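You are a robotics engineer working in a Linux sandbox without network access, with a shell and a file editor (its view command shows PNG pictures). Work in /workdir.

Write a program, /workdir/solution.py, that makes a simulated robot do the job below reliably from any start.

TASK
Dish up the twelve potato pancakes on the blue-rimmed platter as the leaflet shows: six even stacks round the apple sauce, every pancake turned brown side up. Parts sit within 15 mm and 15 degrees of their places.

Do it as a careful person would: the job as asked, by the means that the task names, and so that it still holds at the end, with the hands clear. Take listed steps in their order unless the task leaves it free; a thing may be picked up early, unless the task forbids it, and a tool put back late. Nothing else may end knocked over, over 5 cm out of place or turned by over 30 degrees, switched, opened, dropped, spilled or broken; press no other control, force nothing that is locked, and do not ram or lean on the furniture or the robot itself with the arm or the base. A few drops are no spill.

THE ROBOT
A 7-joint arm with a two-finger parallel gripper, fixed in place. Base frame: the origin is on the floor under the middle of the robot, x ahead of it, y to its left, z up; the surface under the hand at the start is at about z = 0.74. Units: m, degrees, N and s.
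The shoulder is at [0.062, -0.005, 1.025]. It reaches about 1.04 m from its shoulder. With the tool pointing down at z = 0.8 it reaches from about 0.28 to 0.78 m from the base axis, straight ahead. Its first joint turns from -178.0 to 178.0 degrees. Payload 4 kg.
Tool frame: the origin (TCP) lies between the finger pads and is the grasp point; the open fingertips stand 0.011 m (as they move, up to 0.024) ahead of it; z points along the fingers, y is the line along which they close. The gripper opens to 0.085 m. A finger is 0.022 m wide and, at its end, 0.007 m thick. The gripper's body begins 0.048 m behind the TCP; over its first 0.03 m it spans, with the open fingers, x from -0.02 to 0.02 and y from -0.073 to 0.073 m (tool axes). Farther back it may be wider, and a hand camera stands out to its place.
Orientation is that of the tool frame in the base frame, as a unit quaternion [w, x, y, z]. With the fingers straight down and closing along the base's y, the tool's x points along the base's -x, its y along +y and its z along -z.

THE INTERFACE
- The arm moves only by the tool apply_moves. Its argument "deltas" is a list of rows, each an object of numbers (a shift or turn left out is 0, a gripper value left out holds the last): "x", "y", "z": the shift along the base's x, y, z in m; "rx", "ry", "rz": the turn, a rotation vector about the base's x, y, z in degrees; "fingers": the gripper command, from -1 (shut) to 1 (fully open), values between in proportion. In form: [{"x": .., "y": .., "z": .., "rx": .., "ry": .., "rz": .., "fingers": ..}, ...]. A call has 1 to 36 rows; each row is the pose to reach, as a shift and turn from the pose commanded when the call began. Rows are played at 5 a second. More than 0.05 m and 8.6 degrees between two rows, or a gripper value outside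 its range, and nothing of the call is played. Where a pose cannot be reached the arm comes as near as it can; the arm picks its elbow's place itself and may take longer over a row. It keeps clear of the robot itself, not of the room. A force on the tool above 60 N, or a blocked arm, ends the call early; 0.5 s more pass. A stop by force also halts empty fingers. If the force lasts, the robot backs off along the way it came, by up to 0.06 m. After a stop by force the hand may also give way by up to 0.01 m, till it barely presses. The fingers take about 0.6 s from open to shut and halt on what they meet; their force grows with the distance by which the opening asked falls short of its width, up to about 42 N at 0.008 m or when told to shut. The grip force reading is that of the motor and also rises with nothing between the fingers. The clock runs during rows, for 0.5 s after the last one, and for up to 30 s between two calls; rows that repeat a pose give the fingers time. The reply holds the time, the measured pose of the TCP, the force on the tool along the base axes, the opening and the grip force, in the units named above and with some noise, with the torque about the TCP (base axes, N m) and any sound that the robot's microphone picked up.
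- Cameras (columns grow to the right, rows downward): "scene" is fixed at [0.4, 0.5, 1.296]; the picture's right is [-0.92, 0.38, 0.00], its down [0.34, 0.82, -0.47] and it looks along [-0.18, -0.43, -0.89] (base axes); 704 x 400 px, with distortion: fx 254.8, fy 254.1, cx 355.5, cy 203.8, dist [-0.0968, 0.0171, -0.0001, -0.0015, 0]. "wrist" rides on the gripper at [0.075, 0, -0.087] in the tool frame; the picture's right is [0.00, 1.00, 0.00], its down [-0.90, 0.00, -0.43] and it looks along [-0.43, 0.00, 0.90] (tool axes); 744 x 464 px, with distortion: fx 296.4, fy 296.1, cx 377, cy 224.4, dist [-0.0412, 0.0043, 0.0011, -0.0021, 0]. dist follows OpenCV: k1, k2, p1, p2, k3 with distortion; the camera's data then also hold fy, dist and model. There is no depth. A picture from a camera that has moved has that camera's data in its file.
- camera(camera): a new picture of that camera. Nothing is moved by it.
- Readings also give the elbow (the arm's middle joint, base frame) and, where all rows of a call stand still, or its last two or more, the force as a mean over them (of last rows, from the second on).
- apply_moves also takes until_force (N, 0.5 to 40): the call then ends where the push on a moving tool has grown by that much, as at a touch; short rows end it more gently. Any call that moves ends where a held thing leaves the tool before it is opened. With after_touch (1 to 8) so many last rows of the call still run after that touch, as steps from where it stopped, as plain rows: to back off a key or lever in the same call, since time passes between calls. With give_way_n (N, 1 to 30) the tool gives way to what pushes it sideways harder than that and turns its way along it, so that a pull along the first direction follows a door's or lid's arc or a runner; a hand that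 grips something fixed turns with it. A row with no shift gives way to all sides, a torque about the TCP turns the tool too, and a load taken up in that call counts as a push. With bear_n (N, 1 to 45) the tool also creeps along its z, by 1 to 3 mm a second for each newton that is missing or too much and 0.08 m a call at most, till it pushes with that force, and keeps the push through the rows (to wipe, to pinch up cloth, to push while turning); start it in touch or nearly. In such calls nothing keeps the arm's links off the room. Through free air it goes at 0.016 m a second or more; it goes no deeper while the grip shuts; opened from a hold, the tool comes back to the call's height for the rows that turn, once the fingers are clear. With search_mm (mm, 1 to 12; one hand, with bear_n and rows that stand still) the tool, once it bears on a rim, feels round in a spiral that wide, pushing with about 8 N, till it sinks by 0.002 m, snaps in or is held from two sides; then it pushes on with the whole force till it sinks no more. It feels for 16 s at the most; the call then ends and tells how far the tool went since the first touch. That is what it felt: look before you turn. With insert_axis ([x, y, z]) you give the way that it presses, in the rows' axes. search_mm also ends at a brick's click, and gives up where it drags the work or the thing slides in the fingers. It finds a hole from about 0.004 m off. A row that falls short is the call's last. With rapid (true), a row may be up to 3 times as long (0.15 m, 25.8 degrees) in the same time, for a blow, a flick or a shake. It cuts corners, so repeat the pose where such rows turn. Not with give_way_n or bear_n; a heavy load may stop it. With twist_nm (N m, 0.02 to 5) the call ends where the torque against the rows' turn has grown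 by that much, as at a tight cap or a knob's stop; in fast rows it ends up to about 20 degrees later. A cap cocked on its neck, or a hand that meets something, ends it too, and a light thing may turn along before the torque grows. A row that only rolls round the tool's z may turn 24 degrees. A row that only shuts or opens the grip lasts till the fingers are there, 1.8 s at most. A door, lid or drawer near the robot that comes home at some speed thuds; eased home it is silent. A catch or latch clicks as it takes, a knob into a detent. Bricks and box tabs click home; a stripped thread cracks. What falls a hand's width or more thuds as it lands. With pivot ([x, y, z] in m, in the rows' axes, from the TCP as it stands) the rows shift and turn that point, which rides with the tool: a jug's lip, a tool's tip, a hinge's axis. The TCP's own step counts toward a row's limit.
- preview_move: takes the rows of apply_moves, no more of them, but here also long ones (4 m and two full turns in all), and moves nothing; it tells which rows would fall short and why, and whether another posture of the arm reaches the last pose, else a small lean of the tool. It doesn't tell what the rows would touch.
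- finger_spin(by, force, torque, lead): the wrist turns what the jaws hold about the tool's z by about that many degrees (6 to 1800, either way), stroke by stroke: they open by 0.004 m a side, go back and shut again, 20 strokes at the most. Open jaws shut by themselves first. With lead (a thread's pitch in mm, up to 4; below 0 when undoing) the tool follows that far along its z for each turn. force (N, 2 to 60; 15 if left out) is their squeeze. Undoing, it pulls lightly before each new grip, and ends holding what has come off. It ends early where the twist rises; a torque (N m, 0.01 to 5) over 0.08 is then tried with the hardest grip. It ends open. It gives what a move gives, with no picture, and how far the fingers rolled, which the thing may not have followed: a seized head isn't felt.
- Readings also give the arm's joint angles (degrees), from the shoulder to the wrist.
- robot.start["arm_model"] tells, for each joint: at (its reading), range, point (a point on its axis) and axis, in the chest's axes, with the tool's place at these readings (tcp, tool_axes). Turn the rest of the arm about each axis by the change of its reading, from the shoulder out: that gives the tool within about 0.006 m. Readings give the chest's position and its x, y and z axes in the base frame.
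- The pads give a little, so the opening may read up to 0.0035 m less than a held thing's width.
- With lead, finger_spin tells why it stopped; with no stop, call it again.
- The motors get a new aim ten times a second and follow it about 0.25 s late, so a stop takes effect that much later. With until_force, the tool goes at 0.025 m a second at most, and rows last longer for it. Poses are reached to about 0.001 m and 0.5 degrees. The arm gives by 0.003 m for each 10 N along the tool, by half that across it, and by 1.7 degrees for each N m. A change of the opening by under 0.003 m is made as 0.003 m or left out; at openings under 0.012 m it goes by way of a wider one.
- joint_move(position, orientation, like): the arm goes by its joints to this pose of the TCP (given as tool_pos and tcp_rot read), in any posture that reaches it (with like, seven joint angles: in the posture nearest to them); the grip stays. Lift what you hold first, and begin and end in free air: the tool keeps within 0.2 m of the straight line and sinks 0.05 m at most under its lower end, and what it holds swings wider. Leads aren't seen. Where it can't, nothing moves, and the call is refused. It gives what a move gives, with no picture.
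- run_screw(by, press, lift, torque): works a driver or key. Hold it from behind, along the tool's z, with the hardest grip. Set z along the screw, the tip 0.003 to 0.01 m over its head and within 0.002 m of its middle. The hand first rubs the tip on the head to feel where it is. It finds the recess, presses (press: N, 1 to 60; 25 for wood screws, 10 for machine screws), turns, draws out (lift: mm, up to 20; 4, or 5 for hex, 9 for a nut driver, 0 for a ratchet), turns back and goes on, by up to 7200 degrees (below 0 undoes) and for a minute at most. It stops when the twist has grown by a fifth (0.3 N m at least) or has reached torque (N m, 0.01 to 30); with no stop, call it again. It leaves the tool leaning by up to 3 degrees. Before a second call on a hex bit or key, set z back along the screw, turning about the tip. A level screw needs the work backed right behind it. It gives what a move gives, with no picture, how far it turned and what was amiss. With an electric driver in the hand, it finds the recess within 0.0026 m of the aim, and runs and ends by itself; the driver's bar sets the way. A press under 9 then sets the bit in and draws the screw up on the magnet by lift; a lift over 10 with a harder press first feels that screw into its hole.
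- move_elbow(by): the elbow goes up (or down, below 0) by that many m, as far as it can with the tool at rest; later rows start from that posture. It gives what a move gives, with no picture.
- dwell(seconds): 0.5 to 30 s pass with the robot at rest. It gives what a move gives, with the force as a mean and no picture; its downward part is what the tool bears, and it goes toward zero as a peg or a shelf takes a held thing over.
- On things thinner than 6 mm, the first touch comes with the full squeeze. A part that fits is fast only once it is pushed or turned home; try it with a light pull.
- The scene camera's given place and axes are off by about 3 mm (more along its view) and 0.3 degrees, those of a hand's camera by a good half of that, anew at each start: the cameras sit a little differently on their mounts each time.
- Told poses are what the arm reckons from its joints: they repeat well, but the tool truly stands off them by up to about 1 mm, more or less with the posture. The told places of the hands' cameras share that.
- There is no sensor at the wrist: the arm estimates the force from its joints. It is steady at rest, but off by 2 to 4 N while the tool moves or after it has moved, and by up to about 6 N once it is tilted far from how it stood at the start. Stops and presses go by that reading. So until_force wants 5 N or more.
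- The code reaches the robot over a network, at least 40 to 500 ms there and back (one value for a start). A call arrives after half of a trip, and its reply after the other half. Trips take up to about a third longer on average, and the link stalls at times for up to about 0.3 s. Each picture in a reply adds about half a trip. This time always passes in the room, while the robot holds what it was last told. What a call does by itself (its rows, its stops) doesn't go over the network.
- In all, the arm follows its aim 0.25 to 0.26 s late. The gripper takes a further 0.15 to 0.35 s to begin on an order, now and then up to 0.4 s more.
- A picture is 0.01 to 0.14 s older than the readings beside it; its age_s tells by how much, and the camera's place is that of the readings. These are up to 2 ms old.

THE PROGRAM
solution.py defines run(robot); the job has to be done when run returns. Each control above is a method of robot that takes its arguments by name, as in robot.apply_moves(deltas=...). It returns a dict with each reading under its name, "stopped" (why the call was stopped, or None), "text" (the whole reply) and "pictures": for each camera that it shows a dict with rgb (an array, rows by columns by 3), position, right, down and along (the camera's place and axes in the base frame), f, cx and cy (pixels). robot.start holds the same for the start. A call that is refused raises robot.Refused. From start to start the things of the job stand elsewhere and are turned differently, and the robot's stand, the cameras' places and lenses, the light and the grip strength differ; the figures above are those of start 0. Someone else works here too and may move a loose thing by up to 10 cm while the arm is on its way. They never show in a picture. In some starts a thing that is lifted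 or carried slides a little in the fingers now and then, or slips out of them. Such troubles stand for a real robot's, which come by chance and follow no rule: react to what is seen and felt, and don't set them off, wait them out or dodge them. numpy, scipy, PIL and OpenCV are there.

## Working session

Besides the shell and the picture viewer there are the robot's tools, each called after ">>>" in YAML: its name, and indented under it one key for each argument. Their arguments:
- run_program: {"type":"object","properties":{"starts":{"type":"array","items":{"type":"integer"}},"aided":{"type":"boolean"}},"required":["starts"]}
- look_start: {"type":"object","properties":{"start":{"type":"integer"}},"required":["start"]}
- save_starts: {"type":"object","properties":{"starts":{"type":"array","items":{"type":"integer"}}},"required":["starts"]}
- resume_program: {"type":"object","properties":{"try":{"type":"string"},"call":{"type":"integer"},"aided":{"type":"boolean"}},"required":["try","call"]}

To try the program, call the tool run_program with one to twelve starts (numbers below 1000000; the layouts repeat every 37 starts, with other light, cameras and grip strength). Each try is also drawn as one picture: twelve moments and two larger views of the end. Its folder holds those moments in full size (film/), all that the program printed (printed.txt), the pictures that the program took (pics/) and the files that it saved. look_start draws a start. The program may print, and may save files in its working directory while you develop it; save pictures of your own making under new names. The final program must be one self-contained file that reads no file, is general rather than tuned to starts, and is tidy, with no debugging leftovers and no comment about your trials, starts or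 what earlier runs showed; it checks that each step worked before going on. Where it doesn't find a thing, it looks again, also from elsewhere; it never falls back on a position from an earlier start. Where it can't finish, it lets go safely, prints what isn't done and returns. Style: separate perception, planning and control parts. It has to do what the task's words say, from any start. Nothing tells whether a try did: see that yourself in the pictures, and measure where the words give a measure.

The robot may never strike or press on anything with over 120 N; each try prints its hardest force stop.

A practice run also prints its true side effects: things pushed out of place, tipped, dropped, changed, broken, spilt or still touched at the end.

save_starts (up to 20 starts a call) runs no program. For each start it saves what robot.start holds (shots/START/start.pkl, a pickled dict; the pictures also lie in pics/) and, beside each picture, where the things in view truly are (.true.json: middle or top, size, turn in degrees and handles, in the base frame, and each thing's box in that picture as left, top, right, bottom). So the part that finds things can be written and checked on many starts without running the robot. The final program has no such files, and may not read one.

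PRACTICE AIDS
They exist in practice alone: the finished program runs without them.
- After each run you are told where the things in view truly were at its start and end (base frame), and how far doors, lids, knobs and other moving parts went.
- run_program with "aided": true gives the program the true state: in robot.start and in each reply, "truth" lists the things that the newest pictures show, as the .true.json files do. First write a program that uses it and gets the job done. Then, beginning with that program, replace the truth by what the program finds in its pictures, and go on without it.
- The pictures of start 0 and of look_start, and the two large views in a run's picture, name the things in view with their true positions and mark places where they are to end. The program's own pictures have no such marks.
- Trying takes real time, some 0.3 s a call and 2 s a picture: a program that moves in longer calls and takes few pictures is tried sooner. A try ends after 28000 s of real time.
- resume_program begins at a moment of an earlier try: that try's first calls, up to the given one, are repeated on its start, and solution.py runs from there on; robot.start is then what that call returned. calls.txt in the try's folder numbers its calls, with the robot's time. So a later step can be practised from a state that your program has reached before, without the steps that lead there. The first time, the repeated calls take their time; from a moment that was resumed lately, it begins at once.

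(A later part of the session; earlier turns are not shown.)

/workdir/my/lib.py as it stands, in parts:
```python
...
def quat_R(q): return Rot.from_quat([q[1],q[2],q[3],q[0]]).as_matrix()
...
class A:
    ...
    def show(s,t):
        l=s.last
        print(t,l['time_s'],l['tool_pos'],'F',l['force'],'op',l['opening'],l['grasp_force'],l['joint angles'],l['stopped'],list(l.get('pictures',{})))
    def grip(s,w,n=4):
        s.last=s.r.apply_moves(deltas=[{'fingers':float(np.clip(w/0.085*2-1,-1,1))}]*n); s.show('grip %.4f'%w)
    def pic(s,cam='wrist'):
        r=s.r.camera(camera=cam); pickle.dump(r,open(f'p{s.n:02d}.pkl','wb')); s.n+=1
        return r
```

View /workdir/my/m.png

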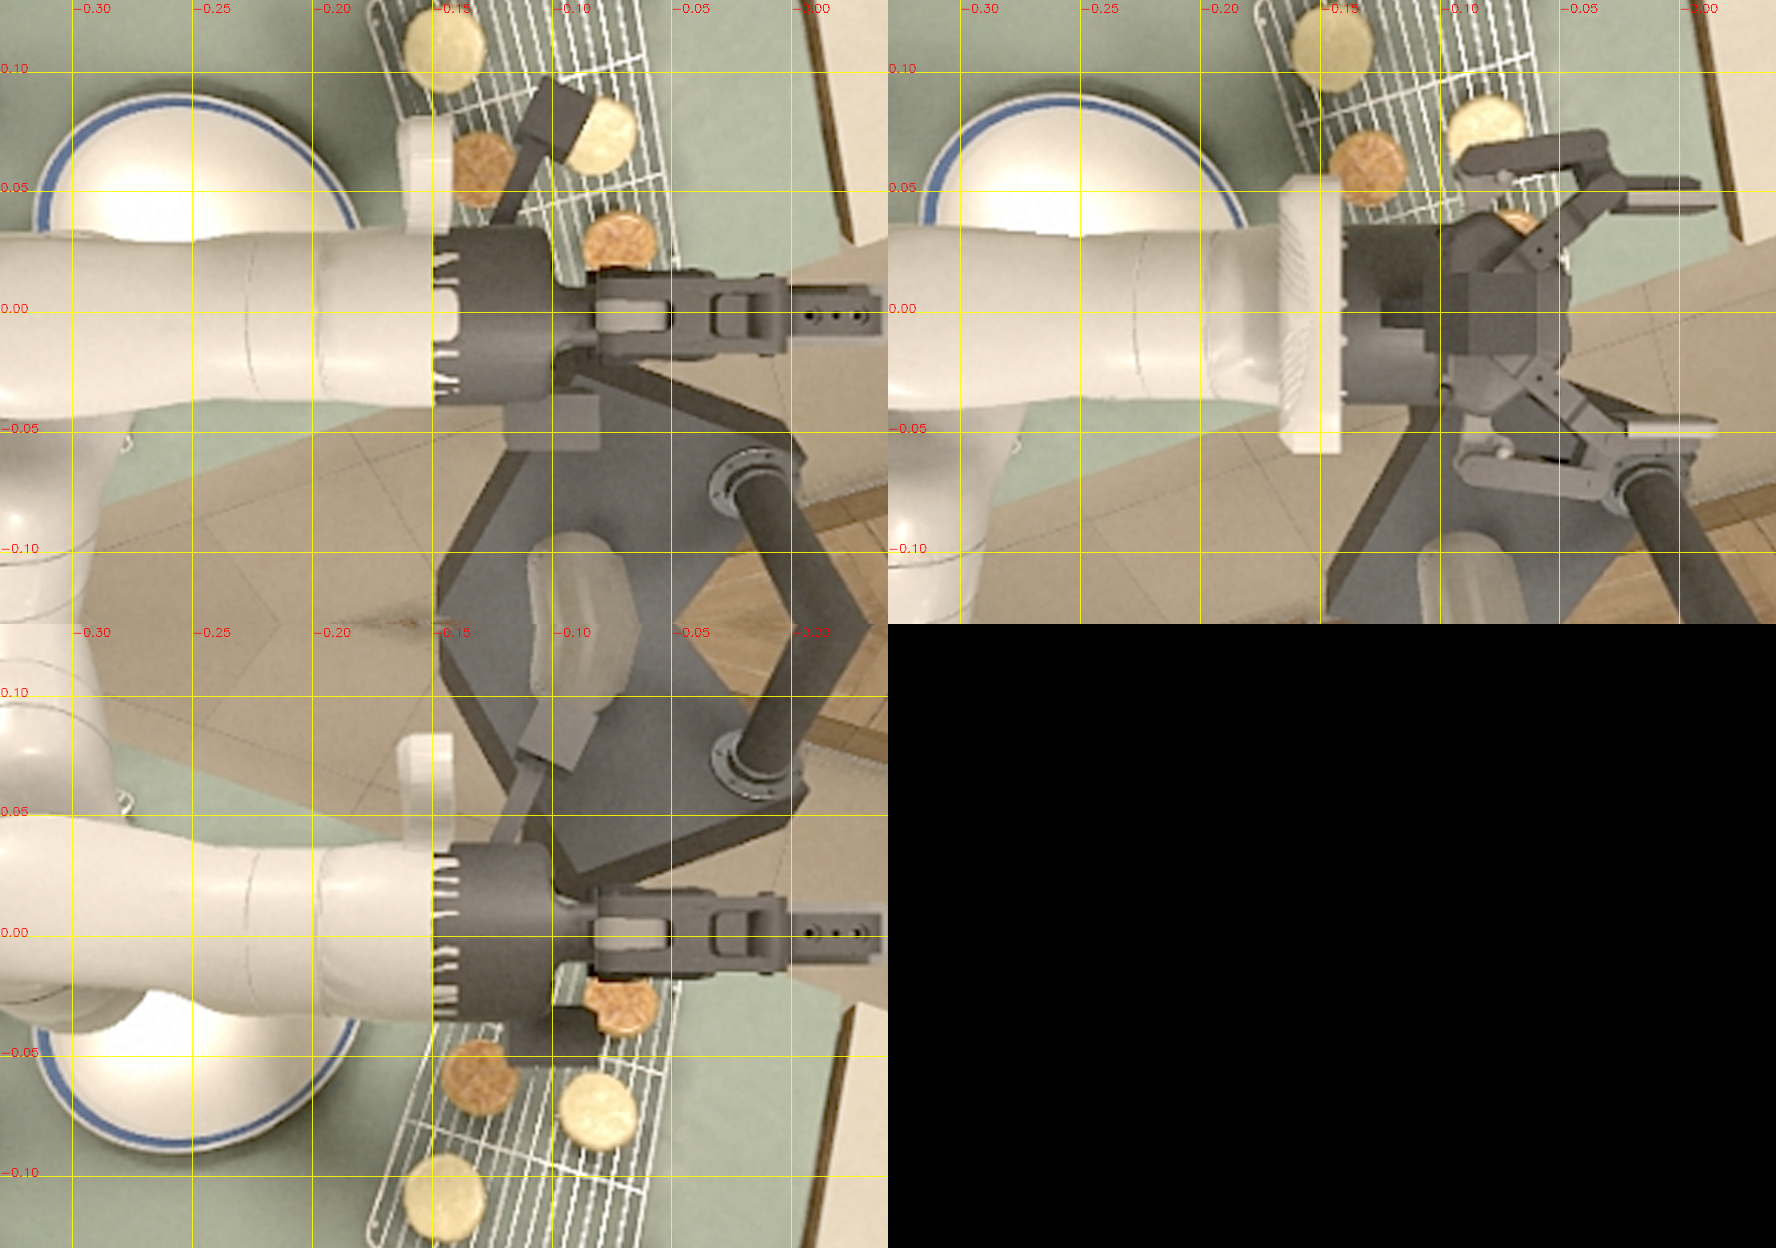

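```bash
cd /workdir; cat > my/cam.py <<'E'
import pickle,cv2,numpy as np,json
def proj(c,P):
    Rm=np.array([c['right'],c['down'],c['along']]); q=(np.asarray(P,float)-c['position'])@Rm.T
    K=np.array([[c['f'],0,c['cx']],[0,c['fy'],c['cy']],[0,0,1]])
    return cv2.projectPoints(q.reshape(-1,1,3),np.zeros(3),np.zeros(3),K,np.array(c['dist'],float))[0].reshape(-1,2)
def rays(c,uv):
    Rm=np.array([c['right'],c['down'],c['along']])
    K=np.array([[c['f'],0,c['cx']],[0,c['fy'],c['cy']],[0,0,1]])
    n=cv2.undistortPoints(np.asarray(uv,float).reshape(-1,1,2),K,np.array(c['dist'],float)).reshape(-1,2)
    return np.c_[n,np.ones(len(n))]@Rm
def onz(c,uv,z):
    d=rays(c,uv); return c['position']+d*((z-c['position'][2])/d[:,2])[:,None]
E
cat > my/leaf.py <<'E'
import sys; sys.path.insert(0,'my')
from cam import *
c=pickle.load(open('runs/004_start0/p12.pkl','rb'))['pictures']['wrist']
uv=(np.array([[1553,1285],[1909,1343]])-[1338,1251])/0.9
B=onz(c,uv,0.74); print(B,np.linalg.norm(B[0]-B[1]))
u=(B[0]-B[1]); u/=np.linalg.norm(u); v=np.array([-u[1],u[0],0]); v*=np.sign(v@B[0])
for lean in (15,20,25,30,35,40):
    w=v*np.sin(np.radians(lean))+np.array([0,0,np.cos(np.radians(lean))]); n=np.cross(u,w)
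    d=rays(c,(np.array([[1519,1555],[1907,1592],[1580,1592]])-[1338,1251])/0.9)
    P=c['position']+d*(((B[0]-c['position'])@n)/(d@n))[:,None]
    print(lean,np.round((P-B[1])@u,3),np.round((P-B[1])@w,3),P[:,2].round(3))
lean=25
w=v*np.sin(np.radians(lean))+np.array([0,0,np.cos(np.radians(lean))])
A,Bb=np.meshgrid(np.linspace(-0.01,0.43,1320),np.linspace(0.30,-0.01,930))
P=B[1]+A.reshape(-1,1)*u+Bb.reshape(-1,1)*w
m=proj(c,P).reshape(*A.shape,2).astype(np.float32)
im=cv2.remap(c['rgb'][:,:,::-1],m[...,0],m[...,1],cv2.INTER_CUBIC)
cv2.imwrite('my/m.png',im)
f=im.astype(float)+1; red=((f[...,2]/f[...,1])>1.6).astype(np.uint8)
n,l,st,ce=cv2.connectedComponentsWithStats(red)
Q=np.array([ce[i] for i in range(1,n) if st[i,4]>1000 and ce[i][0]>880 and ce[i][1]>520]); print(Q, [st[i,2:4] for i in range(1,n) if st[i,4]>1000 and ce[i][0]>880 and ce[i][1]>520]); print(Q.mean(0),np.linalg.norm(Q-Q.mean(0),axis=1))
dark=(f[...,2]<90)&(A>0.28)&(Bb<0.125)&(Bb>0.006)&(A<0.41); ys,xs=np.nonzero(dark); r=np.hypot(xs-Q.mean(0)[0],ys-Q.mean(0)[1]); print(np.histogram(r,bins=np.arange(130,190,3)))
E
python3 my/leaf.py
cat > my/tilew.py <<'E'
import pickle,cv2,numpy as np
ims=[]
for i in range(1,37):
    s=pickle.load(open(f'shots/{i}/start.pkl','rb'))
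    im=cv2.resize(s['pictures']['wrist']['rgb'][:,:,::-1],(330,206),interpolation=cv2.INTER_AREA)
    cv2.putText(im,str(i),(5,20),0,0.6,(0,255,255),2); ims.append(im)
cv2.imwrite('my/m2.png',np.vstack([np.hstack(ims[r*6:r*6+6]) for r in range(6)]))
E
python3 my/tilew.py
```

```text
[[0.72315641 0.31887352 0.74      ]
 [0.46772011 0.66009126 0.74      ]] 0.426236136912291
15 [0.398 0.086 0.353] [0.261 0.281 0.283] [0.992 1.011 1.014]
20 [0.407 0.06  0.357] [0.263 0.286 0.288] [0.987 1.008 1.011]
25 [0.416 0.032 0.362] [0.267 0.292 0.296] [0.982 1.005 1.008]
30 [0.426 0.003 0.366] [0.274 0.302 0.306] [0.977 1.002 1.005]
35 [ 0.436 -0.029  0.372] [0.283 0.315 0.319] [0.971 0.998 1.001]
40 [ 0.447 -0.064  0.377] [0.294 0.332 0.336] [0.966 0.994 0.998]
[[1035.44903846  616.43589744]
 [1125.99477807  616.81037859]
 [ 989.74667089  698.35573874]
 [1172.63509661  699.44821033]
 [1035.70732474  782.14523735]
 [1127.86024465  782.90672783]] [array([62, 65], dtype=int32), array([61, 64], dtype=int32), array([63, 65], dtype=int32), array([62, 65], dtype=int32), array([62, 66], dtype=int32), array([63, 67], dtype=int32)]
[1081.23219224  699.35036505] [94.71486741 93.89642408 91.49092795 91.40295674 94.48547211 95.68615905]
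(array([   0,    0,    0,  103,  700, 1624, 2411, 2459, 1252,  533,   61,
          0,    0,    0,    0,    0,    0,    0,    0]), array([130, 133, 136, 139, 142, 145, 148, 151, 154, 157, 160, 163, 166,
       169, 172, 175, 178, 181, 184, 187]))
```

View /workdir/my/m.png

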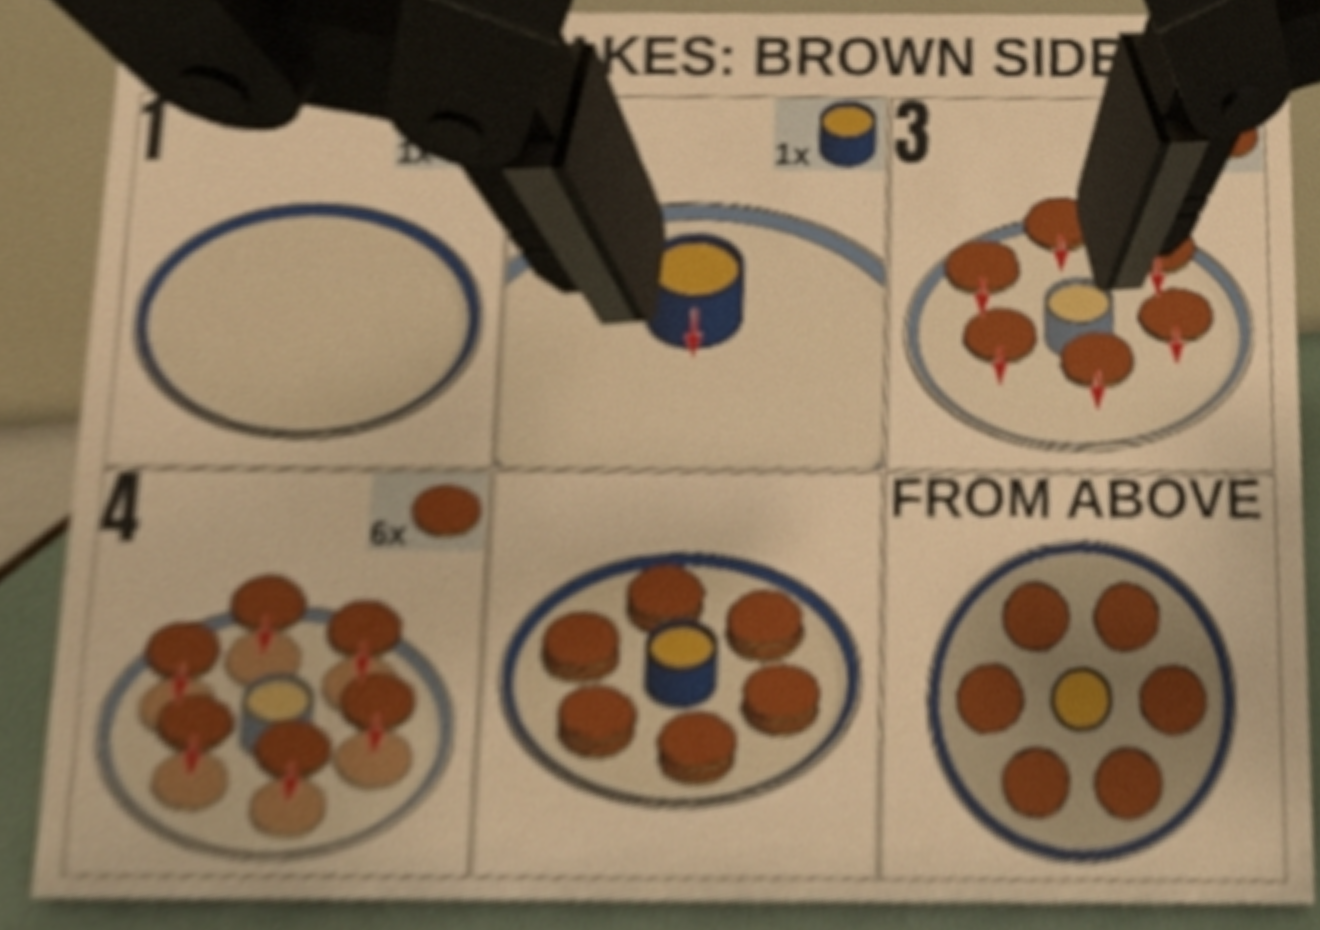

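View /workdir/my/m2.png

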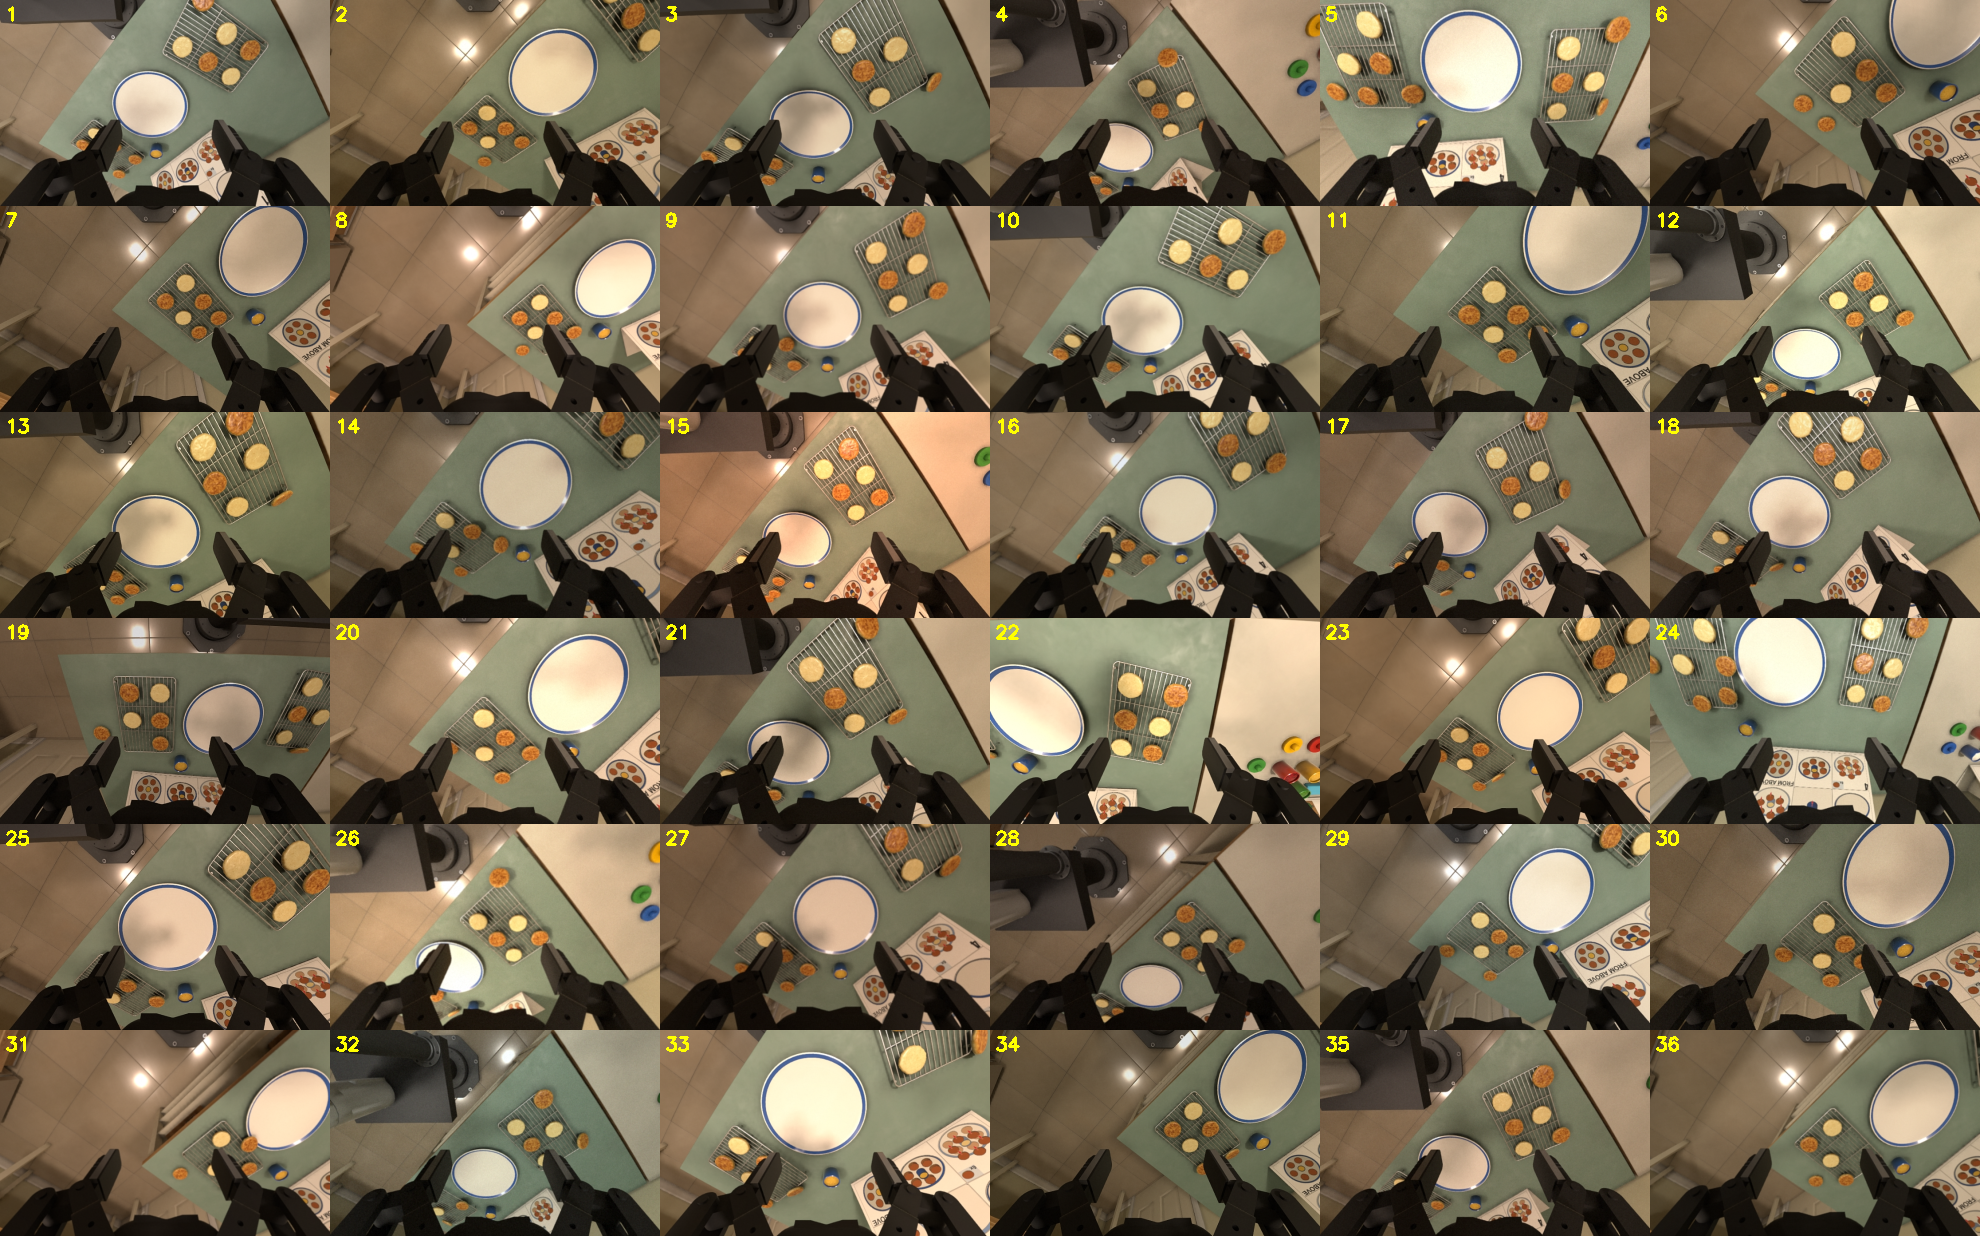

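```bash
cd /workdir; cat > my/kin.py <<'E'
UP=np.array([0,0,1.0])
def hand_R(heading,tilt=0.0):
    h=np.array([np.cos(np.radians(heading)),np.sin(np.radians(heading)),0]); s,c=np.sin(np.radians(tilt)),np.cos(np.radians(tilt))
    x,z=c*h+s*UP,s*h-c*UP
    return np.c_[x,np.cross(z,x),z]
def tip(w): return 0.011+np.sqrt(0.0571**2-(w/2-0.005)**2)-0.043
class Kin:
    def __init__(s,start):
        m=start['arm_model']; ax=np.array(start['chest axes']); o=np.array(start['chest position'])
        s.q0=np.radians(m['at']); s.lim=np.radians(m['range']); s.pt=np.array(m['point'])@ax+o; s.ax=np.array(m['axis'])@ax
        s.ax/=np.linalg.norm(s.ax,axis=1)[:,None]
        s.tcp=np.array(m['tcp'])@ax+o; s.R=quat_R(start['tcp_rot'])
    def fk(s,q):
        n=len(q); R=np.tile(np.eye(3),(n,1,1)); t=np.zeros((n,3)); P=[];A=[]
        for j in range(7):
            P.append(R@s.pt[j]+t); A.append(R@s.ax[j])
            R=R@Rot.from_rotvec(np.outer(q[:,j]-s.q0[j],s.ax[j])).as_matrix()
            t=P[-1]-R@s.pt[j]
        return R@s.tcp+t,R@s.R,np.stack(P,1),np.stack(A,1)
    def ik(s,p,R,q,it=30,pull=0.0):
        q=q.copy()
        for i in range(it):
            tp,tR,P,A=s.fk(q)
            e=np.c_[p-tp,0.3*Rot.from_matrix(R@tR.transpose(0,2,1)).as_rotvec()]
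            J=np.concatenate([np.cross(A,tp[:,None]-P),0.3*A],2).transpose(0,2,1)
            Ji=J.transpose(0,2,1)@np.linalg.inv(J@J.transpose(0,2,1)+1e-4*np.eye(6))
            b=np.zeros_like(q); b[:,2]=-pull*q[:,2]
            dq=b+(Ji@(e-(J@b[...,None])[...,0])[...,None])[...,0]
            dq*=np.minimum(1,0.4/np.abs(dq).max(1,keepdims=True).clip(1e-9)); q+=dq
        return q,np.linalg.norm(e,axis=1)
    def seed(s,p,R):
        az=np.arctan2(p[1],p[0]-0.06); hd=np.arctan2(R[1,1],R[0,1])+np.pi/2
        return np.array([[az,0.6,0,1.5,0,1.0,(az-hd+np.pi)%(2*np.pi)-np.pi]])
E
cat my/lib.py my/kin.py > solution.py; cat >> solution.py <<'E'
def run(robot):
    a=A(robot); k=Kin(robot.start)
    def truth(near):
        T=[t for t in a.pic()['truth'] if 'fried' in t['name']]
        t=min(T,key=lambda t:np.linalg.norm(np.array(t['centre'])[:2]-near[:2])); print('   TRUTH',t['centre'],t['tilt'],t['yaw']); return t
    def jm(p,R):
        q,e=k.ik(np.array([p]),R[None],k.seed(p,R),pull=0.5); print('ik',np.degrees(q).round(1),e)
        a.last=robot.joint_move(position=list(map(float,p)),orientation=list(map(float,np.roll(Rot.from_matrix(R).as_quat(),1))),like=list(map(float,np.degrees(q[0])))); a.show('jm')
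    def go(p,R=None,**kw):
        R=a.R if R is None else R
        q=np.radians([a.last['joint angles']]); rv=Rot.from_matrix(R@a.R.T).as_rotvec()
        for f in np.linspace(0,1,12)[1:]:
            q,e=k.ik((a.p+f*(np.array(p)-a.p))[None],(Rot.from_rotvec(rv*f).as_matrix()@a.R)[None],q,it=4)
        a.go(p,R,**kw); print('     predicted',np.degrees(q[0]).round(1))
    for c,h1,t1,t2,dest in (([0.38,0.432],-60,58,-54,[0.36,0.43]),([0.579,-0.01],60,60,-52,[0.62,0.03]),([0.266,0.292],135,-45,68,[0.29,0.32]),([0.706,-0.011],70,55,-52,[0.68,0.06])):
        c=np.r_[c,0.764]; R=hand_R(h1,t1)
        # pancake centre in tool frame: 5 mm above the pad's lowest corner
        corner=np.array([-0.011*np.sign(t1),0,tip(0.052)])
        p=c-UP*0.005-R@corner
        off=R.T@(c-p); print('off',off)
        jm(p+UP*0.10,R); a.grip(0.072); go(p+UP*0.03); truth(c); go(p+UP*0.005); go(p); truth(c)
        a.grip(0.053,6)
        if a.last['grasp_force']<2.3: a.grip(0.050,5)
        truth(c)
        go(p+UP*0.05); truth(c)
        R2=hand_R(h1,t2); al=np.radians(180-abs(t1-t2))
        c2=np.r_[dest,0.758+0.029*np.sin(al)+0.004*np.cos(al)]
        go(c2+UP*0.04-R2@off,R2); truth(c2)
        go(c2-R2@off,R2,step=0.01); truth(c2); a.pic('scene')
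        a.grip(0.075,6); truth(c2)
        go(a.p+UP*0.10); 
        jm(np.r_[dest,0.86],hand_R(h1)); truth(c2)
E
```

```text
(no output)
```

>>> run_program:
  starts: [0]
  aided: true

```text
start 0: the program ran to its end; ended at 157 s after 87 calls; force stops 0; side effects: none; picture: runs/006_start0/film.png
truly, at the start (base frame, m): round platter middle [0.501, 0.201, 0.748], turned -47.0 degrees; apple sauce cup middle [0.714, 0.253, 0.76], turned -38.0 degrees; fried potato pancake middle [0.197, 0.349, 0.764], turned -39.0 degrees; fried potato pancake middle [0.266, 0.292, 0.764], turned 8.0 degrees; fried potato pancake middle [0.253, 0.418, 0.764], turned 55.0 degrees; fried potato pancake middle [0.323, 0.362, 0.764], turned 102.0 degrees; fried potato pancake middle [0.28, 0.546, 0.758], turned 100.0 degrees; fried potato pancake middle [0.38, 0.432, 0.764], turned -164.0 degrees; fried potato pancake middle [0.579, -0.01, 0.764], turned -124.0 degrees; fried potato pancake middle [0.669, -0.102, 0.764], turned 72.0 degrees; fried potato pancake middle [0.635, 0.127, 0.763], turned 56.0 degrees; fried potato pancake middle [0.706, -0.011, 0.764], turned 17.0 degrees; fried potato pancake middle [0.742, 0.159, 0.76], turned 62.0 degrees; fried potato pancake middle [0.813, -0.064, 0.746], turned -36.0 degrees; draining rack middle [0.675, 0.021, 0.749], turned -46.0 degrees
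truly, at the end (base frame, m): round platter middle [0.501, 0.201, 0.748], turned -47.0 degrees; apple sauce cup middle [0.714, 0.253, 0.76], turned -38.0 degrees; fried potato pancake middle [0.197, 0.349, 0.764], turned -39.0 degrees; fried potato pancake middle [0.299, 0.306, 0.764], turned 77.0 degrees; fried potato pancake middle [0.253, 0.418, 0.764], turned 55.0 degrees; fried potato pancake middle [0.328, 0.364, 0.764], turned 104.0 degrees; fried potato pancake middle [0.28, 0.546, 0.758], turned 100.0 degrees; fried potato pancake middle [0.367, 0.413, 0.764], turned -139.0 degrees; fried potato pancake middle [0.634, 0.054, 0.764], turned 79.0 degrees; fried potato pancake middle [0.669, -0.102, 0.764], turned 72.0 degrees; fried potato pancake middle [0.635, 0.127, 0.763], turned 56.0 degrees; fried potato pancake middle [0.685, 0.046, 0.787], turned -20.0 degrees; fried potato pancake middle [0.742, 0.159, 0.76], turned 62.0 degrees; fried potato pancake middle [0.813, -0.064, 0.746], turned -36.0 degrees; draining rack middle [0.675, 0.021, 0.749], turned -46.0 degrees
.04175874e-06]
jm 127.0 [0.7025, -0.0218, 0.8799] F [-2.4, 1.9, -0.6] op 0.0756 0.1 [-26.4, 58.9, -2.6, 67.4, -56.4, 72.7, 122.6] None []
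grip 0.0720 128.6 [0.7022, -0.0215, 0.88] F [-2.3, 1.4, -0.6] op 0.0724 0.0 [-26.4, 58.8, -2.6, 67.5, -56.4, 72.6, 122.6] None []
go 129.8 [0.7025, -0.0211, 0.8105] F [0.0, 1.0, -0.4] op 0.0724 0.1 [-27.0, 65.5, -3.9, 67.4, -57.1, 68.6, 128.2] None []
     predicted [-26.6  65.5  -3.1  67.3 -57.5  69.  128.1]
   TRUTH [0.706, -0.011, 0.764] 180 17.0
go 131.4 [0.7019, -0.0217, 0.7848] F [-0.1, 1.2, 0.5] op 0.0724 0.1 [-27.2, 68.1, -4.3, 66.8, -57.1, 67.4, 129.7] None []
     predicted [-27.2  68.1  -4.1  66.8 -57.5  67.5 130. ]
go 132.3 [0.7026, -0.0205, 0.7804] F [-0.4, 2.2, 0.6] op 0.0724 0.0 [-27.1, 68.6, -4.4, 66.6, -57.2, 67.1, 130.0] None []
     predicted [-27.2  68.6  -4.3  66.5 -57.1  67.2 129.9]
   TRUTH [0.706, -0.011, 0.764] 180 17.0
grip 0.0530 135.2 [0.7023, -0.0209, 0.7806] F [-0.6, 1.9, 1.1] op 0.0536 1.8 [-27.2, 68.5, -4.3, 66.7, -57.2, 67.1, 130.0] stopped in row 6: the held thing left the tool; the commanded pose is now the measured one []
grip 0.0500 137.1 [0.7022, -0.0211, 0.7808] F [-0.7, 1.7, 1.5] op 0.0508 4.5 [-27.2, 68.5, -4.3, 66.7, -57.2, 67.1, 130.0] None []
   TRUTH [0.706, -0.01, 0.764] 180 18.0
go 138.8 [0.702, -0.0207, 0.8298] F [-1.5, 1.3, -1.4] op 0.0508 4.3 [-27.3, 63.5, -4.5, 67.8, -56.0, 69.0, 126.3] None []
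     predicted [-27.   63.5  -3.9  67.5 -56.4  69.5 126.3]
   TRUTH [0.706, -0.01, 0.813] 180 18.0
go 142.8 [0.689, 0.0636, 0.8327] F [-2.1, -1.0, -0.1] op 0.0508 4.1 [20.6, 83.4, 38.3, 5.2, -6.3, 113.6, 60.3] None []
     predicted [ 22.8  89.9  44.7  -2.5  -3.  123.8  60.1]
   TRUTH [0.683, 0.047, 0.822] 88 -22.0
go 144.3 [0.6883, 0.0642, 0.8319] F [-1.7, -0.7, 1.3] op 0.0508 4.1 [20.1, 84.4, 38.3, 2.6, -6.2, 115.2, 60.1] None []
     predicted [ 25.5  90.5  52.6   5.7 -10.7 117.4  58.8]
   TRUTH [0.682, 0.048, 0.821] 87 -22.0
grip 0.0750 147.5 [0.6881, 0.0637, 0.8315] F [-1.0, -1.0, 1.1] op 0.0752 0.1 [19.9, 84.7, 38.3, 2.0, -6.2, 115.6, 60.0] None []
   TRUTH [0.685, 0.046, 0.787] 90 -20.0
go 152.9 [0.6864, 0.0632, 0.8643] F [-0.7, -0.9, 0.9] op 0.0752 0.0 [19.5, 82.3, 32.8, 1.1, -0.3, 117.9, 61.2] None []
     predicted [ 18.6  78.4  45.6  -2.6 -11.5 124.7  64.9]
ik [[ 5.4 51.8 -0.  59.7  0.  68.5 64.6]] [8.88385293e-08]
jm 156.5 [0.6802, 0.0602, 0.8606] F [-0.1, -0.4, 0.1] op 0.0752 0.1 [6.2, 51.6, 1.9, 60.1, -1.7, 68.1, 65.4] None []
   TRUTH [0.685, 0.046, 0.787] 90 -20.0
```

```bash
cd /workdir; cut -c1-200 $(ls -d runs/*_start0 | tail -1)/printed.txt
```

```text
off [-6.75975952e-03  2.63133355e-17  1.84485204e-02]
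ik [[ 74.6  72.   -0.   38.8  40.5 111.7 225.7]] [2.05189034e-09]
jm 15.1 [0.3743, 0.4425, 0.8794] F [-0.2, 0.8, -1.1] op 0.0851 0.0 [78.7, 72.4, 14.8, 38.6, -150.9, -109.1, 50.5] None []
grip 0.0720 17.1 [0.3742, 0.4425, 0.8793] F [0.0, 0.5, -0.9] op 0.0721 0.0 [79.4, 72.2, 16.2, 39.3, -151.8, -108.3, 51.0] None []
go 18.3 [0.3732, 0.4425, 0.81] F [-0.6, -1.1, 0.3] op 0.0724 0.1 [79.3, 78.2, 15.7, 38.6, -153.4, -104.5, 47.1] None []
     predicted [  79.1   78.2   15.5   38.6 -153.3 -104.4   47.1]
   TRUTH [0.38, 0.432, 0.764] 180 -164.0
go 19.7 [0.3743, 0.4424, 0.7845] F [0.1, -0.7, -0.4] op 0.0724 0.0 [78.8, 80.8, 14.9, 37.3, -153.3, -103.6, 45.9] None []
     predicted [  79.    80.8   15.5   37.3 -153.9 -103.6   46. ]
go 20.6 [0.3742, 0.4421, 0.7789] F [0.2, 0.5, 1.6] op 0.0721 0.1 [78.7, 81.3, 14.7, 37.1, -153.3, -103.4, 45.7] None []
     predicted [  78.8   81.2   14.9   37.2 -153.4 -103.4   45.5]
   TRUTH [0.38, 0.432, 0.764] 180 -164.0
grip 0.0530 23.4 [0.3741, 0.4423, 0.7794] F [-0.2, 0.6, 2.6] op 0.0536 2.0 [78.7, 81.2, 14.7, 37.1, -153.3, -103.4, 45.7] None []
grip 0.0500 25.4 [0.3741, 0.4425, 0.7797] F [-0.2, 1.0, 2.3] op 0.0508 4.1 [78.8, 81.2, 14.7, 37.1, -153.3, -103.4, 45.7] None []
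   TRUTH [0.381, 0.431, 0.764] 180 -164.0
go 27.0 [0.3743, 0.4425, 0.8289] F [-0.6, 0.1, -0.6] op 0.0508 3.7 [79.3, 76.3, 16.0, 39.3, -153.3, -105.1, 48.2] None []
     predicted [  79.1   76.2   15.1   39.4 -152.4 -105.3   47.8]
   TRUTH [0.381, 0.431, 0.813] 180 -164.0
go 31.0 [0.3692, 0.4132, 0.8327] F [-1.2, -0.1, -0.2] op 0.0508 3.6 [-12.8, 79.6, -72.9, 98.6, -152.5, -37.5, 71.8] None []
     predicted [  -3.3   62.5  -46.4   99.4 -203.7  -36.2  115.4]
   TRUTH [0.359, 0.43, 0.826] 68 -144.0
go 33.2 [0.3695, 0.4135, 0.7916] F [-3.5, 0.9, 1.1] op 0.0508 3.8 [-12.2, 83.3, -70.0, 98.7, -149.3, -34.4, 72.8] None []
     predicted [ -12.3   83.3  -69.9   98.6 -150.1  -34.5   73.7]
   TRUTH [0.36, 0.43, 0.786] 67 -145.0
grip 0.0750 36.5 [0.3698, 0.4133, 0.7916] F [-3.2, 0.8, 0.4] op 0.0756 0.0 [-12.3, 83.3, -70.0, 98.7, -149.3, -34.4, 72.8] None []
   TRUTH [0.367, 0.413, 0.764] 0 -139.0
go 38.3 [0.3692, 0.4132, 0.8911] F [-2.1, -0.1, -0.9] op 0.0756 0.2 [-13.9, 75.1, -79.0, 98.8, -151.6, -41.3, 64.9] None []
     predicted [ -13.8   73.9  -77.3   98.7 -155.   -40.6   67.9]
ik [[ 5.49e+01  3.93e+01 -1.00e-01  8.57e+01  1.00e-01  5.49e+01  2.45e+02]] [1.93124472e-07]
jm 54.7 [0.3601, 0.4303, 0.8604] F [0.7, -1.8, 0.2] op 0.0756 0.0 [92.4, 62.0, 79.8, 86.9, 118.9, -82.7, 110.0] None []
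   TRUTH [0.367, 0.413, 0.764] 0 -139.0
off [-6.66987298e-03 -1.46568071e-17  1.85981167e-02]
ik [[-35.9  47.2  -3.  104.9 -70.3  63.7 148.3]] [9.52471144e-05]
jm 65.5 [0.5725, -0.0212, 0.8789] F [-1.9, 1.3, -1.2] op 0.0756 0.0 [-36.5, 47.2, -3.9, 105.0, -69.9, 63.0, 148.1] None []
grip 0.0720 67.1 [0.5723, -0.0211, 0.8788] F [-2.1, 1.5, -1.3] op 0.0724 0.1 [-36.5, 47.1, -3.9, 105.0, -69.9, 62.9, 148.1] None []
go 68.3 [0.5729, -0.0207, 0.8085] F [-1.5, 2.4, -0.8] op 0.0724 0.1 [-37.2, 56.4, -5.1, 104.0, -72.9, 59.5, 156.7] None []
     predicted [-36.9  56.2  -4.6 104.1 -73.1  59.7 156.6]
   TRUTH [0.579, -0.01, 0.764] 180 -124.0
go 69.7 [0.5721, -0.0216, 0.7851] F [-1.8, 1.5, 0.1] op 0.0724 0.1 [-37.5, 59.5, -5.3, 103.3, -73.8, 58.6, 159.2] None []
     predicted [-37.4  59.7  -5.2 103.1 -73.8  58.7 159.3]
go 70.6 [0.5728, -0.0208, 0.7795] F [-1.7, 1.3, -0.4] op 0.0724 0.0 [-37.4, 60.2, -5.4, 103.1, -74.1, 58.2, 159.8] None []
     predicted [-37.4  60.3  -5.3 103.  -73.9  58.4 159.6]
   TRUTH [0.579, -0.01, 0.764] 180 -124.0
grip 0.0530 73.3 [0.5725, -0.0208, 0.7786] F [-1.3, 1.1, -0.6] op 0.056 0.1 [-37.5, 60.4, -5.4, 103.1, -74.1, 58.2, 159.9] stopped in row 6: the held thing left the tool; the commanded pose is now the
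grip 0.0500 75.2 [0.5728, -0.0213, 0.7797] F [-2.0, 0.6, 2.6] op 0.0508 4.7 [-37.6, 60.3, -5.5, 103.1, -74.0, 58.3, 159.9] None []
   TRUTH [0.58, -0.009, 0.764] 180 -123.0
go 76.9 [0.5724, -0.02, 0.8278] F [-1.8, 1.4, -2.0] op 0.0508 3.7 [-37.4, 53.7, -5.4, 104.8, -72.0, 59.7, 154.4] None []
     predicted [-37.4  53.7  -5.2 104.6 -72.1  60.2 154.5]
   TRUTH [0.579, -0.008, 0.812] 180 -123.0
go 81.7 [0.6289, 0.0464, 0.8349] F [-2.2, -0.6, 1.0] op 0.0508 4.6 [23.7, 83.2, 27.2, 15.5, 11.2, 117.7, 51.5] None []
     predicted [ 21.2  88.8  43.2   1.9  -3.8 126.7  53.6]
   TRUTH [0.619, 0.029, 0.827] 69 73.0
go 83.2 [0.629, 0.0466, 0.8351] F [-2.3, -0.5, 1.2] op 0.0508 4.6 [23.8, 83.2, 27.2, 15.5, 11.1, 117.7, 51.6] None []
     predicted [ 20.7  92.4  28.4   0.9   9.4 124.5  51. ]
   TRUTH [0.619, 0.029, 0.827] 69 73.0
grip 0.0750 86.3 [0.629, 0.0466, 0.835] F [-2.1, -0.7, 1.5] op 0.0756 0.0 [23.8, 83.2, 27.2, 15.5, 11.1, 117.7, 51.6] None []
   TRUTH [0.634, 0.054, 0.764] 0 79.0
go 88.0 [0.6279, 0.0457, 0.8682] F [-0.9, -1.1, 1.4] op 0.0756 0.1 [26.2, 80.0, 40.5, 18.9, 0.7, 117.4, 55.4] None []
     predicted [ 21.   80.9  30.    0.8  13.5 131.8  60.3]
ik [[ 2.9 43.6 -0.  76.9  0.  59.5 57. ]] [1.19679923e-07]
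jm 91.9 [0.6196, 0.0299, 0.86] F [-1.2, -0.7, -1.9] op 0.0756 0.0 [2.5, 43.8, -0.7, 76.7, 0.4, 59.8, 56.8] None []
   TRUTH [0.634, 0.054, 0.764] 0 79.0
off [7.46446609e-03 3.82611479e-19 1.75625828e-02]
ik [[ 84.   39.1  -0.  103.9  35.1  72.8  29.3]] [2.74081774e-08]
jm 96.9 [0.2605, 0.2972, 0.8815] F [-1.2, -1.0, -0.9] op 0.0756 0.0 [85.0, 38.9, 1.3, 104.1, 34.7, 72.2, 29.9] None []
grip 0.0720 98.4 [0.2607, 0.2972, 0.8816] F [-1.3, -0.9, -1.1] op 0.0724 0.0 [84.9, 38.9, 1.3, 104.1, 34.6, 72.2, 29.9] None []
go 99.8 [0.2609, 0.2968, 0.8112] F [0.1, -1.1, -1.5] op 0.0724 0.2 [85.1, 47.4, 1.5, 105.4, 36.6, 64.2, 24.0] None []
     predicted [ 85.4  47.2   2.  105.4  36.2  64.   24.3]
   TRUTH [0.266, 0.292, 0.764] 180 8.0
go 101.1 [0.2613, 0.2971, 0.7868] F [-0.2, -1.3, -0.5] op 0.0724 0.1 [85.2, 50.5, 1.7, 105.2, 37.3, 61.8, 22.1] None []
     predicted [ 85.3  50.5   1.9 105.4  37.2  61.6  22.1]
go 102.1 [0.2612, 0.2973, 0.7818] F [-0.5, -1.0, -0.6] op 0.0724 0.1 [85.2, 51.1, 1.8, 105.2, 37.5, 61.2, 21.7] None []
     predicted [ 85.3  51.3   1.8 105.1  37.4  61.4  21.6]
   TRUTH [0.266, 0.292, 0.764] 180 8.0
grip 0.0530 104.8 [0.261, 0.2972, 0.7828] F [-0.5, -0.9, -0.2] op 0.0536 2.6 [85.2, 50.9, 1.7, 105.3, 37.5, 61.2, 21.8] stopped in row 6: the held thing left the tool; the commanded pose is now the me
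   TRUTH [0.267, 0.291, 0.764] 180 8.0
go 106.4 [0.2605, 0.2971, 0.8316] F [0.4, -0.4, -2.2] op 0.0536 1.9 [84.5, 44.7, 0.7, 105.4, 36.4, 66.4, 25.3] None []
     predicted [ 84.7  44.8   1.  105.3  36.1  66.5  25.5]
   TRUTH [0.266, 0.291, 0.813] 180 8.0
go 110.8 [0.3043, 0.3057, 0.826] F [-1.8, 0.5, 0.9] op 0.0536 1.0 [-18.9, 75.8, -52.9, 101.7, -8.4, 53.3, 122.2] None []
     predicted [-18.2  75.2 -51.8 101.6 -10.   53.7 123.7]
   TRUTH [0.29, 0.32, 0.825] 67 61.0
go 113.0 [0.3032, 0.3071, 0.7864] F [-2.9, 0.1, 6.2] op 0.0536 1.9 [-18.0, 80.7, -50.8, 99.7, -6.3, 52.1, 124.4] None []
     predicted [-17.9  80.4 -50.6  99.8  -6.5  52.  124.5]
   TRUTH [0.289, 0.322, 0.786] 67 62.0
grip 0.0750 116.1 [0.3033, 0.307, 0.7859] F [-1.7, 0.0, 3.1] op 0.0756 0.0 [-18.0, 80.7, -50.8, 99.8, -6.3, 52.0, 124.4] None []
   TRUTH [0.299, 0.306, 0.764] 0 77.0
go 118.0 [0.3031, 0.3071, 0.8862] F [-2.3, 0.6, 1.4] op 0.0756 0.0 [-20.1, 69.2, -56.5, 103.1, -12.1, 56.5, 119.1] None []
     predicted [-20.3  69.6 -57.  102.9 -11.4  56.6 118.5]
ik [[ 5.400e+01  2.590e+01 -1.000e-01  1.121e+02  1.000e-01  4.200e+01
   8.080e+01]] [4.30543808e-07]
jm 122.2 [0.29, 0.3204, 0.8601] F [-1.0, 0.0, -0.6] op 0.0756 0.0 [52.4, 26.1, -2.5, 111.9, 1.9, 42.1, 79.0] None []
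   TRUTH [0.299, 0.306, 0.764] 0 77.0
off [-6.90423978e-03  8.64739312e-18  1.82302345e-02]
ik [[-25.3  58.7  -0.3  67.5 -57.9  73.7 123. ]] [1.04175874e-06]
jm 127.0 [0.7025, -0.0218, 0.8799] F [-2.4, 1.9, -0.6] op 0.0756 0.1 [-26.4, 58.9, -2.6, 67.4, -56.4, 72.7, 122.6] None []
grip 0.0720 128.6 [0.7022, -0.0215, 0.88] F [-2.3, 1.4, -0.6] op 0.0724 0.0 [-26.4, 58.8, -2.6, 67.5, -56.4, 72.6, 122.6] None []
go 129.8 [0.7025, -0.0211, 0.8105] F [0.0, 1.0, -0.4] op 0.0724 0.1 [-27.0, 65.5, -3.9, 67.4, -57.1, 68.6, 128.2] None []
     predicted [-26.6  65.5  -3.1  67.3 -57.5  69.  128.1]
   TRUTH [0.706, -0.011, 0.764] 180 17.0
go 131.4 [0.7019, -0.0217, 0.7848] F [-0.1, 1.2, 0.5] op 0.0724 0.1 [-27.2, 68.1, -4.3, 66.8, -57.1, 67.4, 129.7] None []
     predicted [-27.2  68.1  -4.1  66.8 -57.5  67.5 130. ]
go 132.3 [0.7026, -0.0205, 0.7804] F [-0.4, 2.2, 0.6] op 0.0724 0.0 [-27.1, 68.6, -4.4, 66.6, -57.2, 67.1, 130.0] None []
     predicted [-27.2  68.6  -4.3  66.5 -57.1  67.2 129.9]
   TRUTH [0.706, -0.011, 0.764] 180 17.0
grip 0.0530 135.2 [0.7023, -0.0209, 0.7806] F [-0.6, 1.9, 1.1] op 0.0536 1.8 [-27.2, 68.5, -4.3, 66.7, -57.2, 67.1, 130.0] stopped in row 6: the held thing left the tool; the commanded pose is now the
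grip 0.0500 137.1 [0.7022, -0.0211, 0.7808] F [-0.7, 1.7, 1.5] op 0.0508 4.5 [-27.2, 68.5, -4.3, 66.7, -57.2, 67.1, 130.0] None []
   TRUTH [0.706, -0.01, 0.764] 180 18.0
go 138.8 [0.702, -0.0207, 0.8298] F [-1.5, 1.3, -1.4] op 0.0508 4.3 [-27.3, 63.5, -4.5, 67.8, -56.0, 69.0, 126.3] None []
     predicted [-27.   63.5  -3.9  67.5 -56.4  69.5 126.3]
   TRUTH [0.706, -0.01, 0.813] 180 18.0
go 142.8 [0.689, 0.0636, 0.8327] F [-2.1, -1.0, -0.1] op 0.0508 4.1 [20.6, 83.4, 38.3, 5.2, -6.3, 113.6, 60.3] None []
     predicted [ 22.8  89.9  44.7  -2.5  -3.  123.8  60.1]
   TRUTH [0.683, 0.047, 0.822] 88 -22.0
go 144.3 [0.6883, 0.0642, 0.8319] F [-1.7, -0.7, 1.3] op 0.0508 4.1 [20.1, 84.4, 38.3, 2.6, -6.2, 115.2, 60.1] None []
     predicted [ 25.5  90.5  52.6   5.7 -10.7 117.4  58.8]
   TRUTH [0.682, 0.048, 0.821] 87 -22.0
grip 0.0750 147.5 [0.6881, 0.0637, 0.8315] F [-1.0, -1.0, 1.1] op 0.0752 0.1 [19.9, 84.7, 38.3, 2.0, -6.2, 115.6, 60.0] None []
   TRUTH [0.685, 0.046, 0.787] 90 -20.0
go 152.9 [0.6864, 0.0632, 0.8643] F [-0.7, -0.9, 0.9] op 0.0752 0.0 [19.5, 82.3, 32.8, 1.1, -0.3, 117.9, 61.2] None []
     predicted [ 18.6  78.4  45.6  -2.6 -11.5 124.7  64.9]
ik [[ 5.4 51.8 -0.  59.7  0.  68.5 64.6]] [8.88385293e-08]
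jm 156.5 [0.6802, 0.0602, 0.8606] F [-0.1, -0.4, 0.1] op 0.0752 0.1 [6.2, 51.6, 1.9, 60.1, -1.7, 68.1, 65.4] None []
   TRUTH [0.685, 0.046, 0.787] 90 -20.0
```

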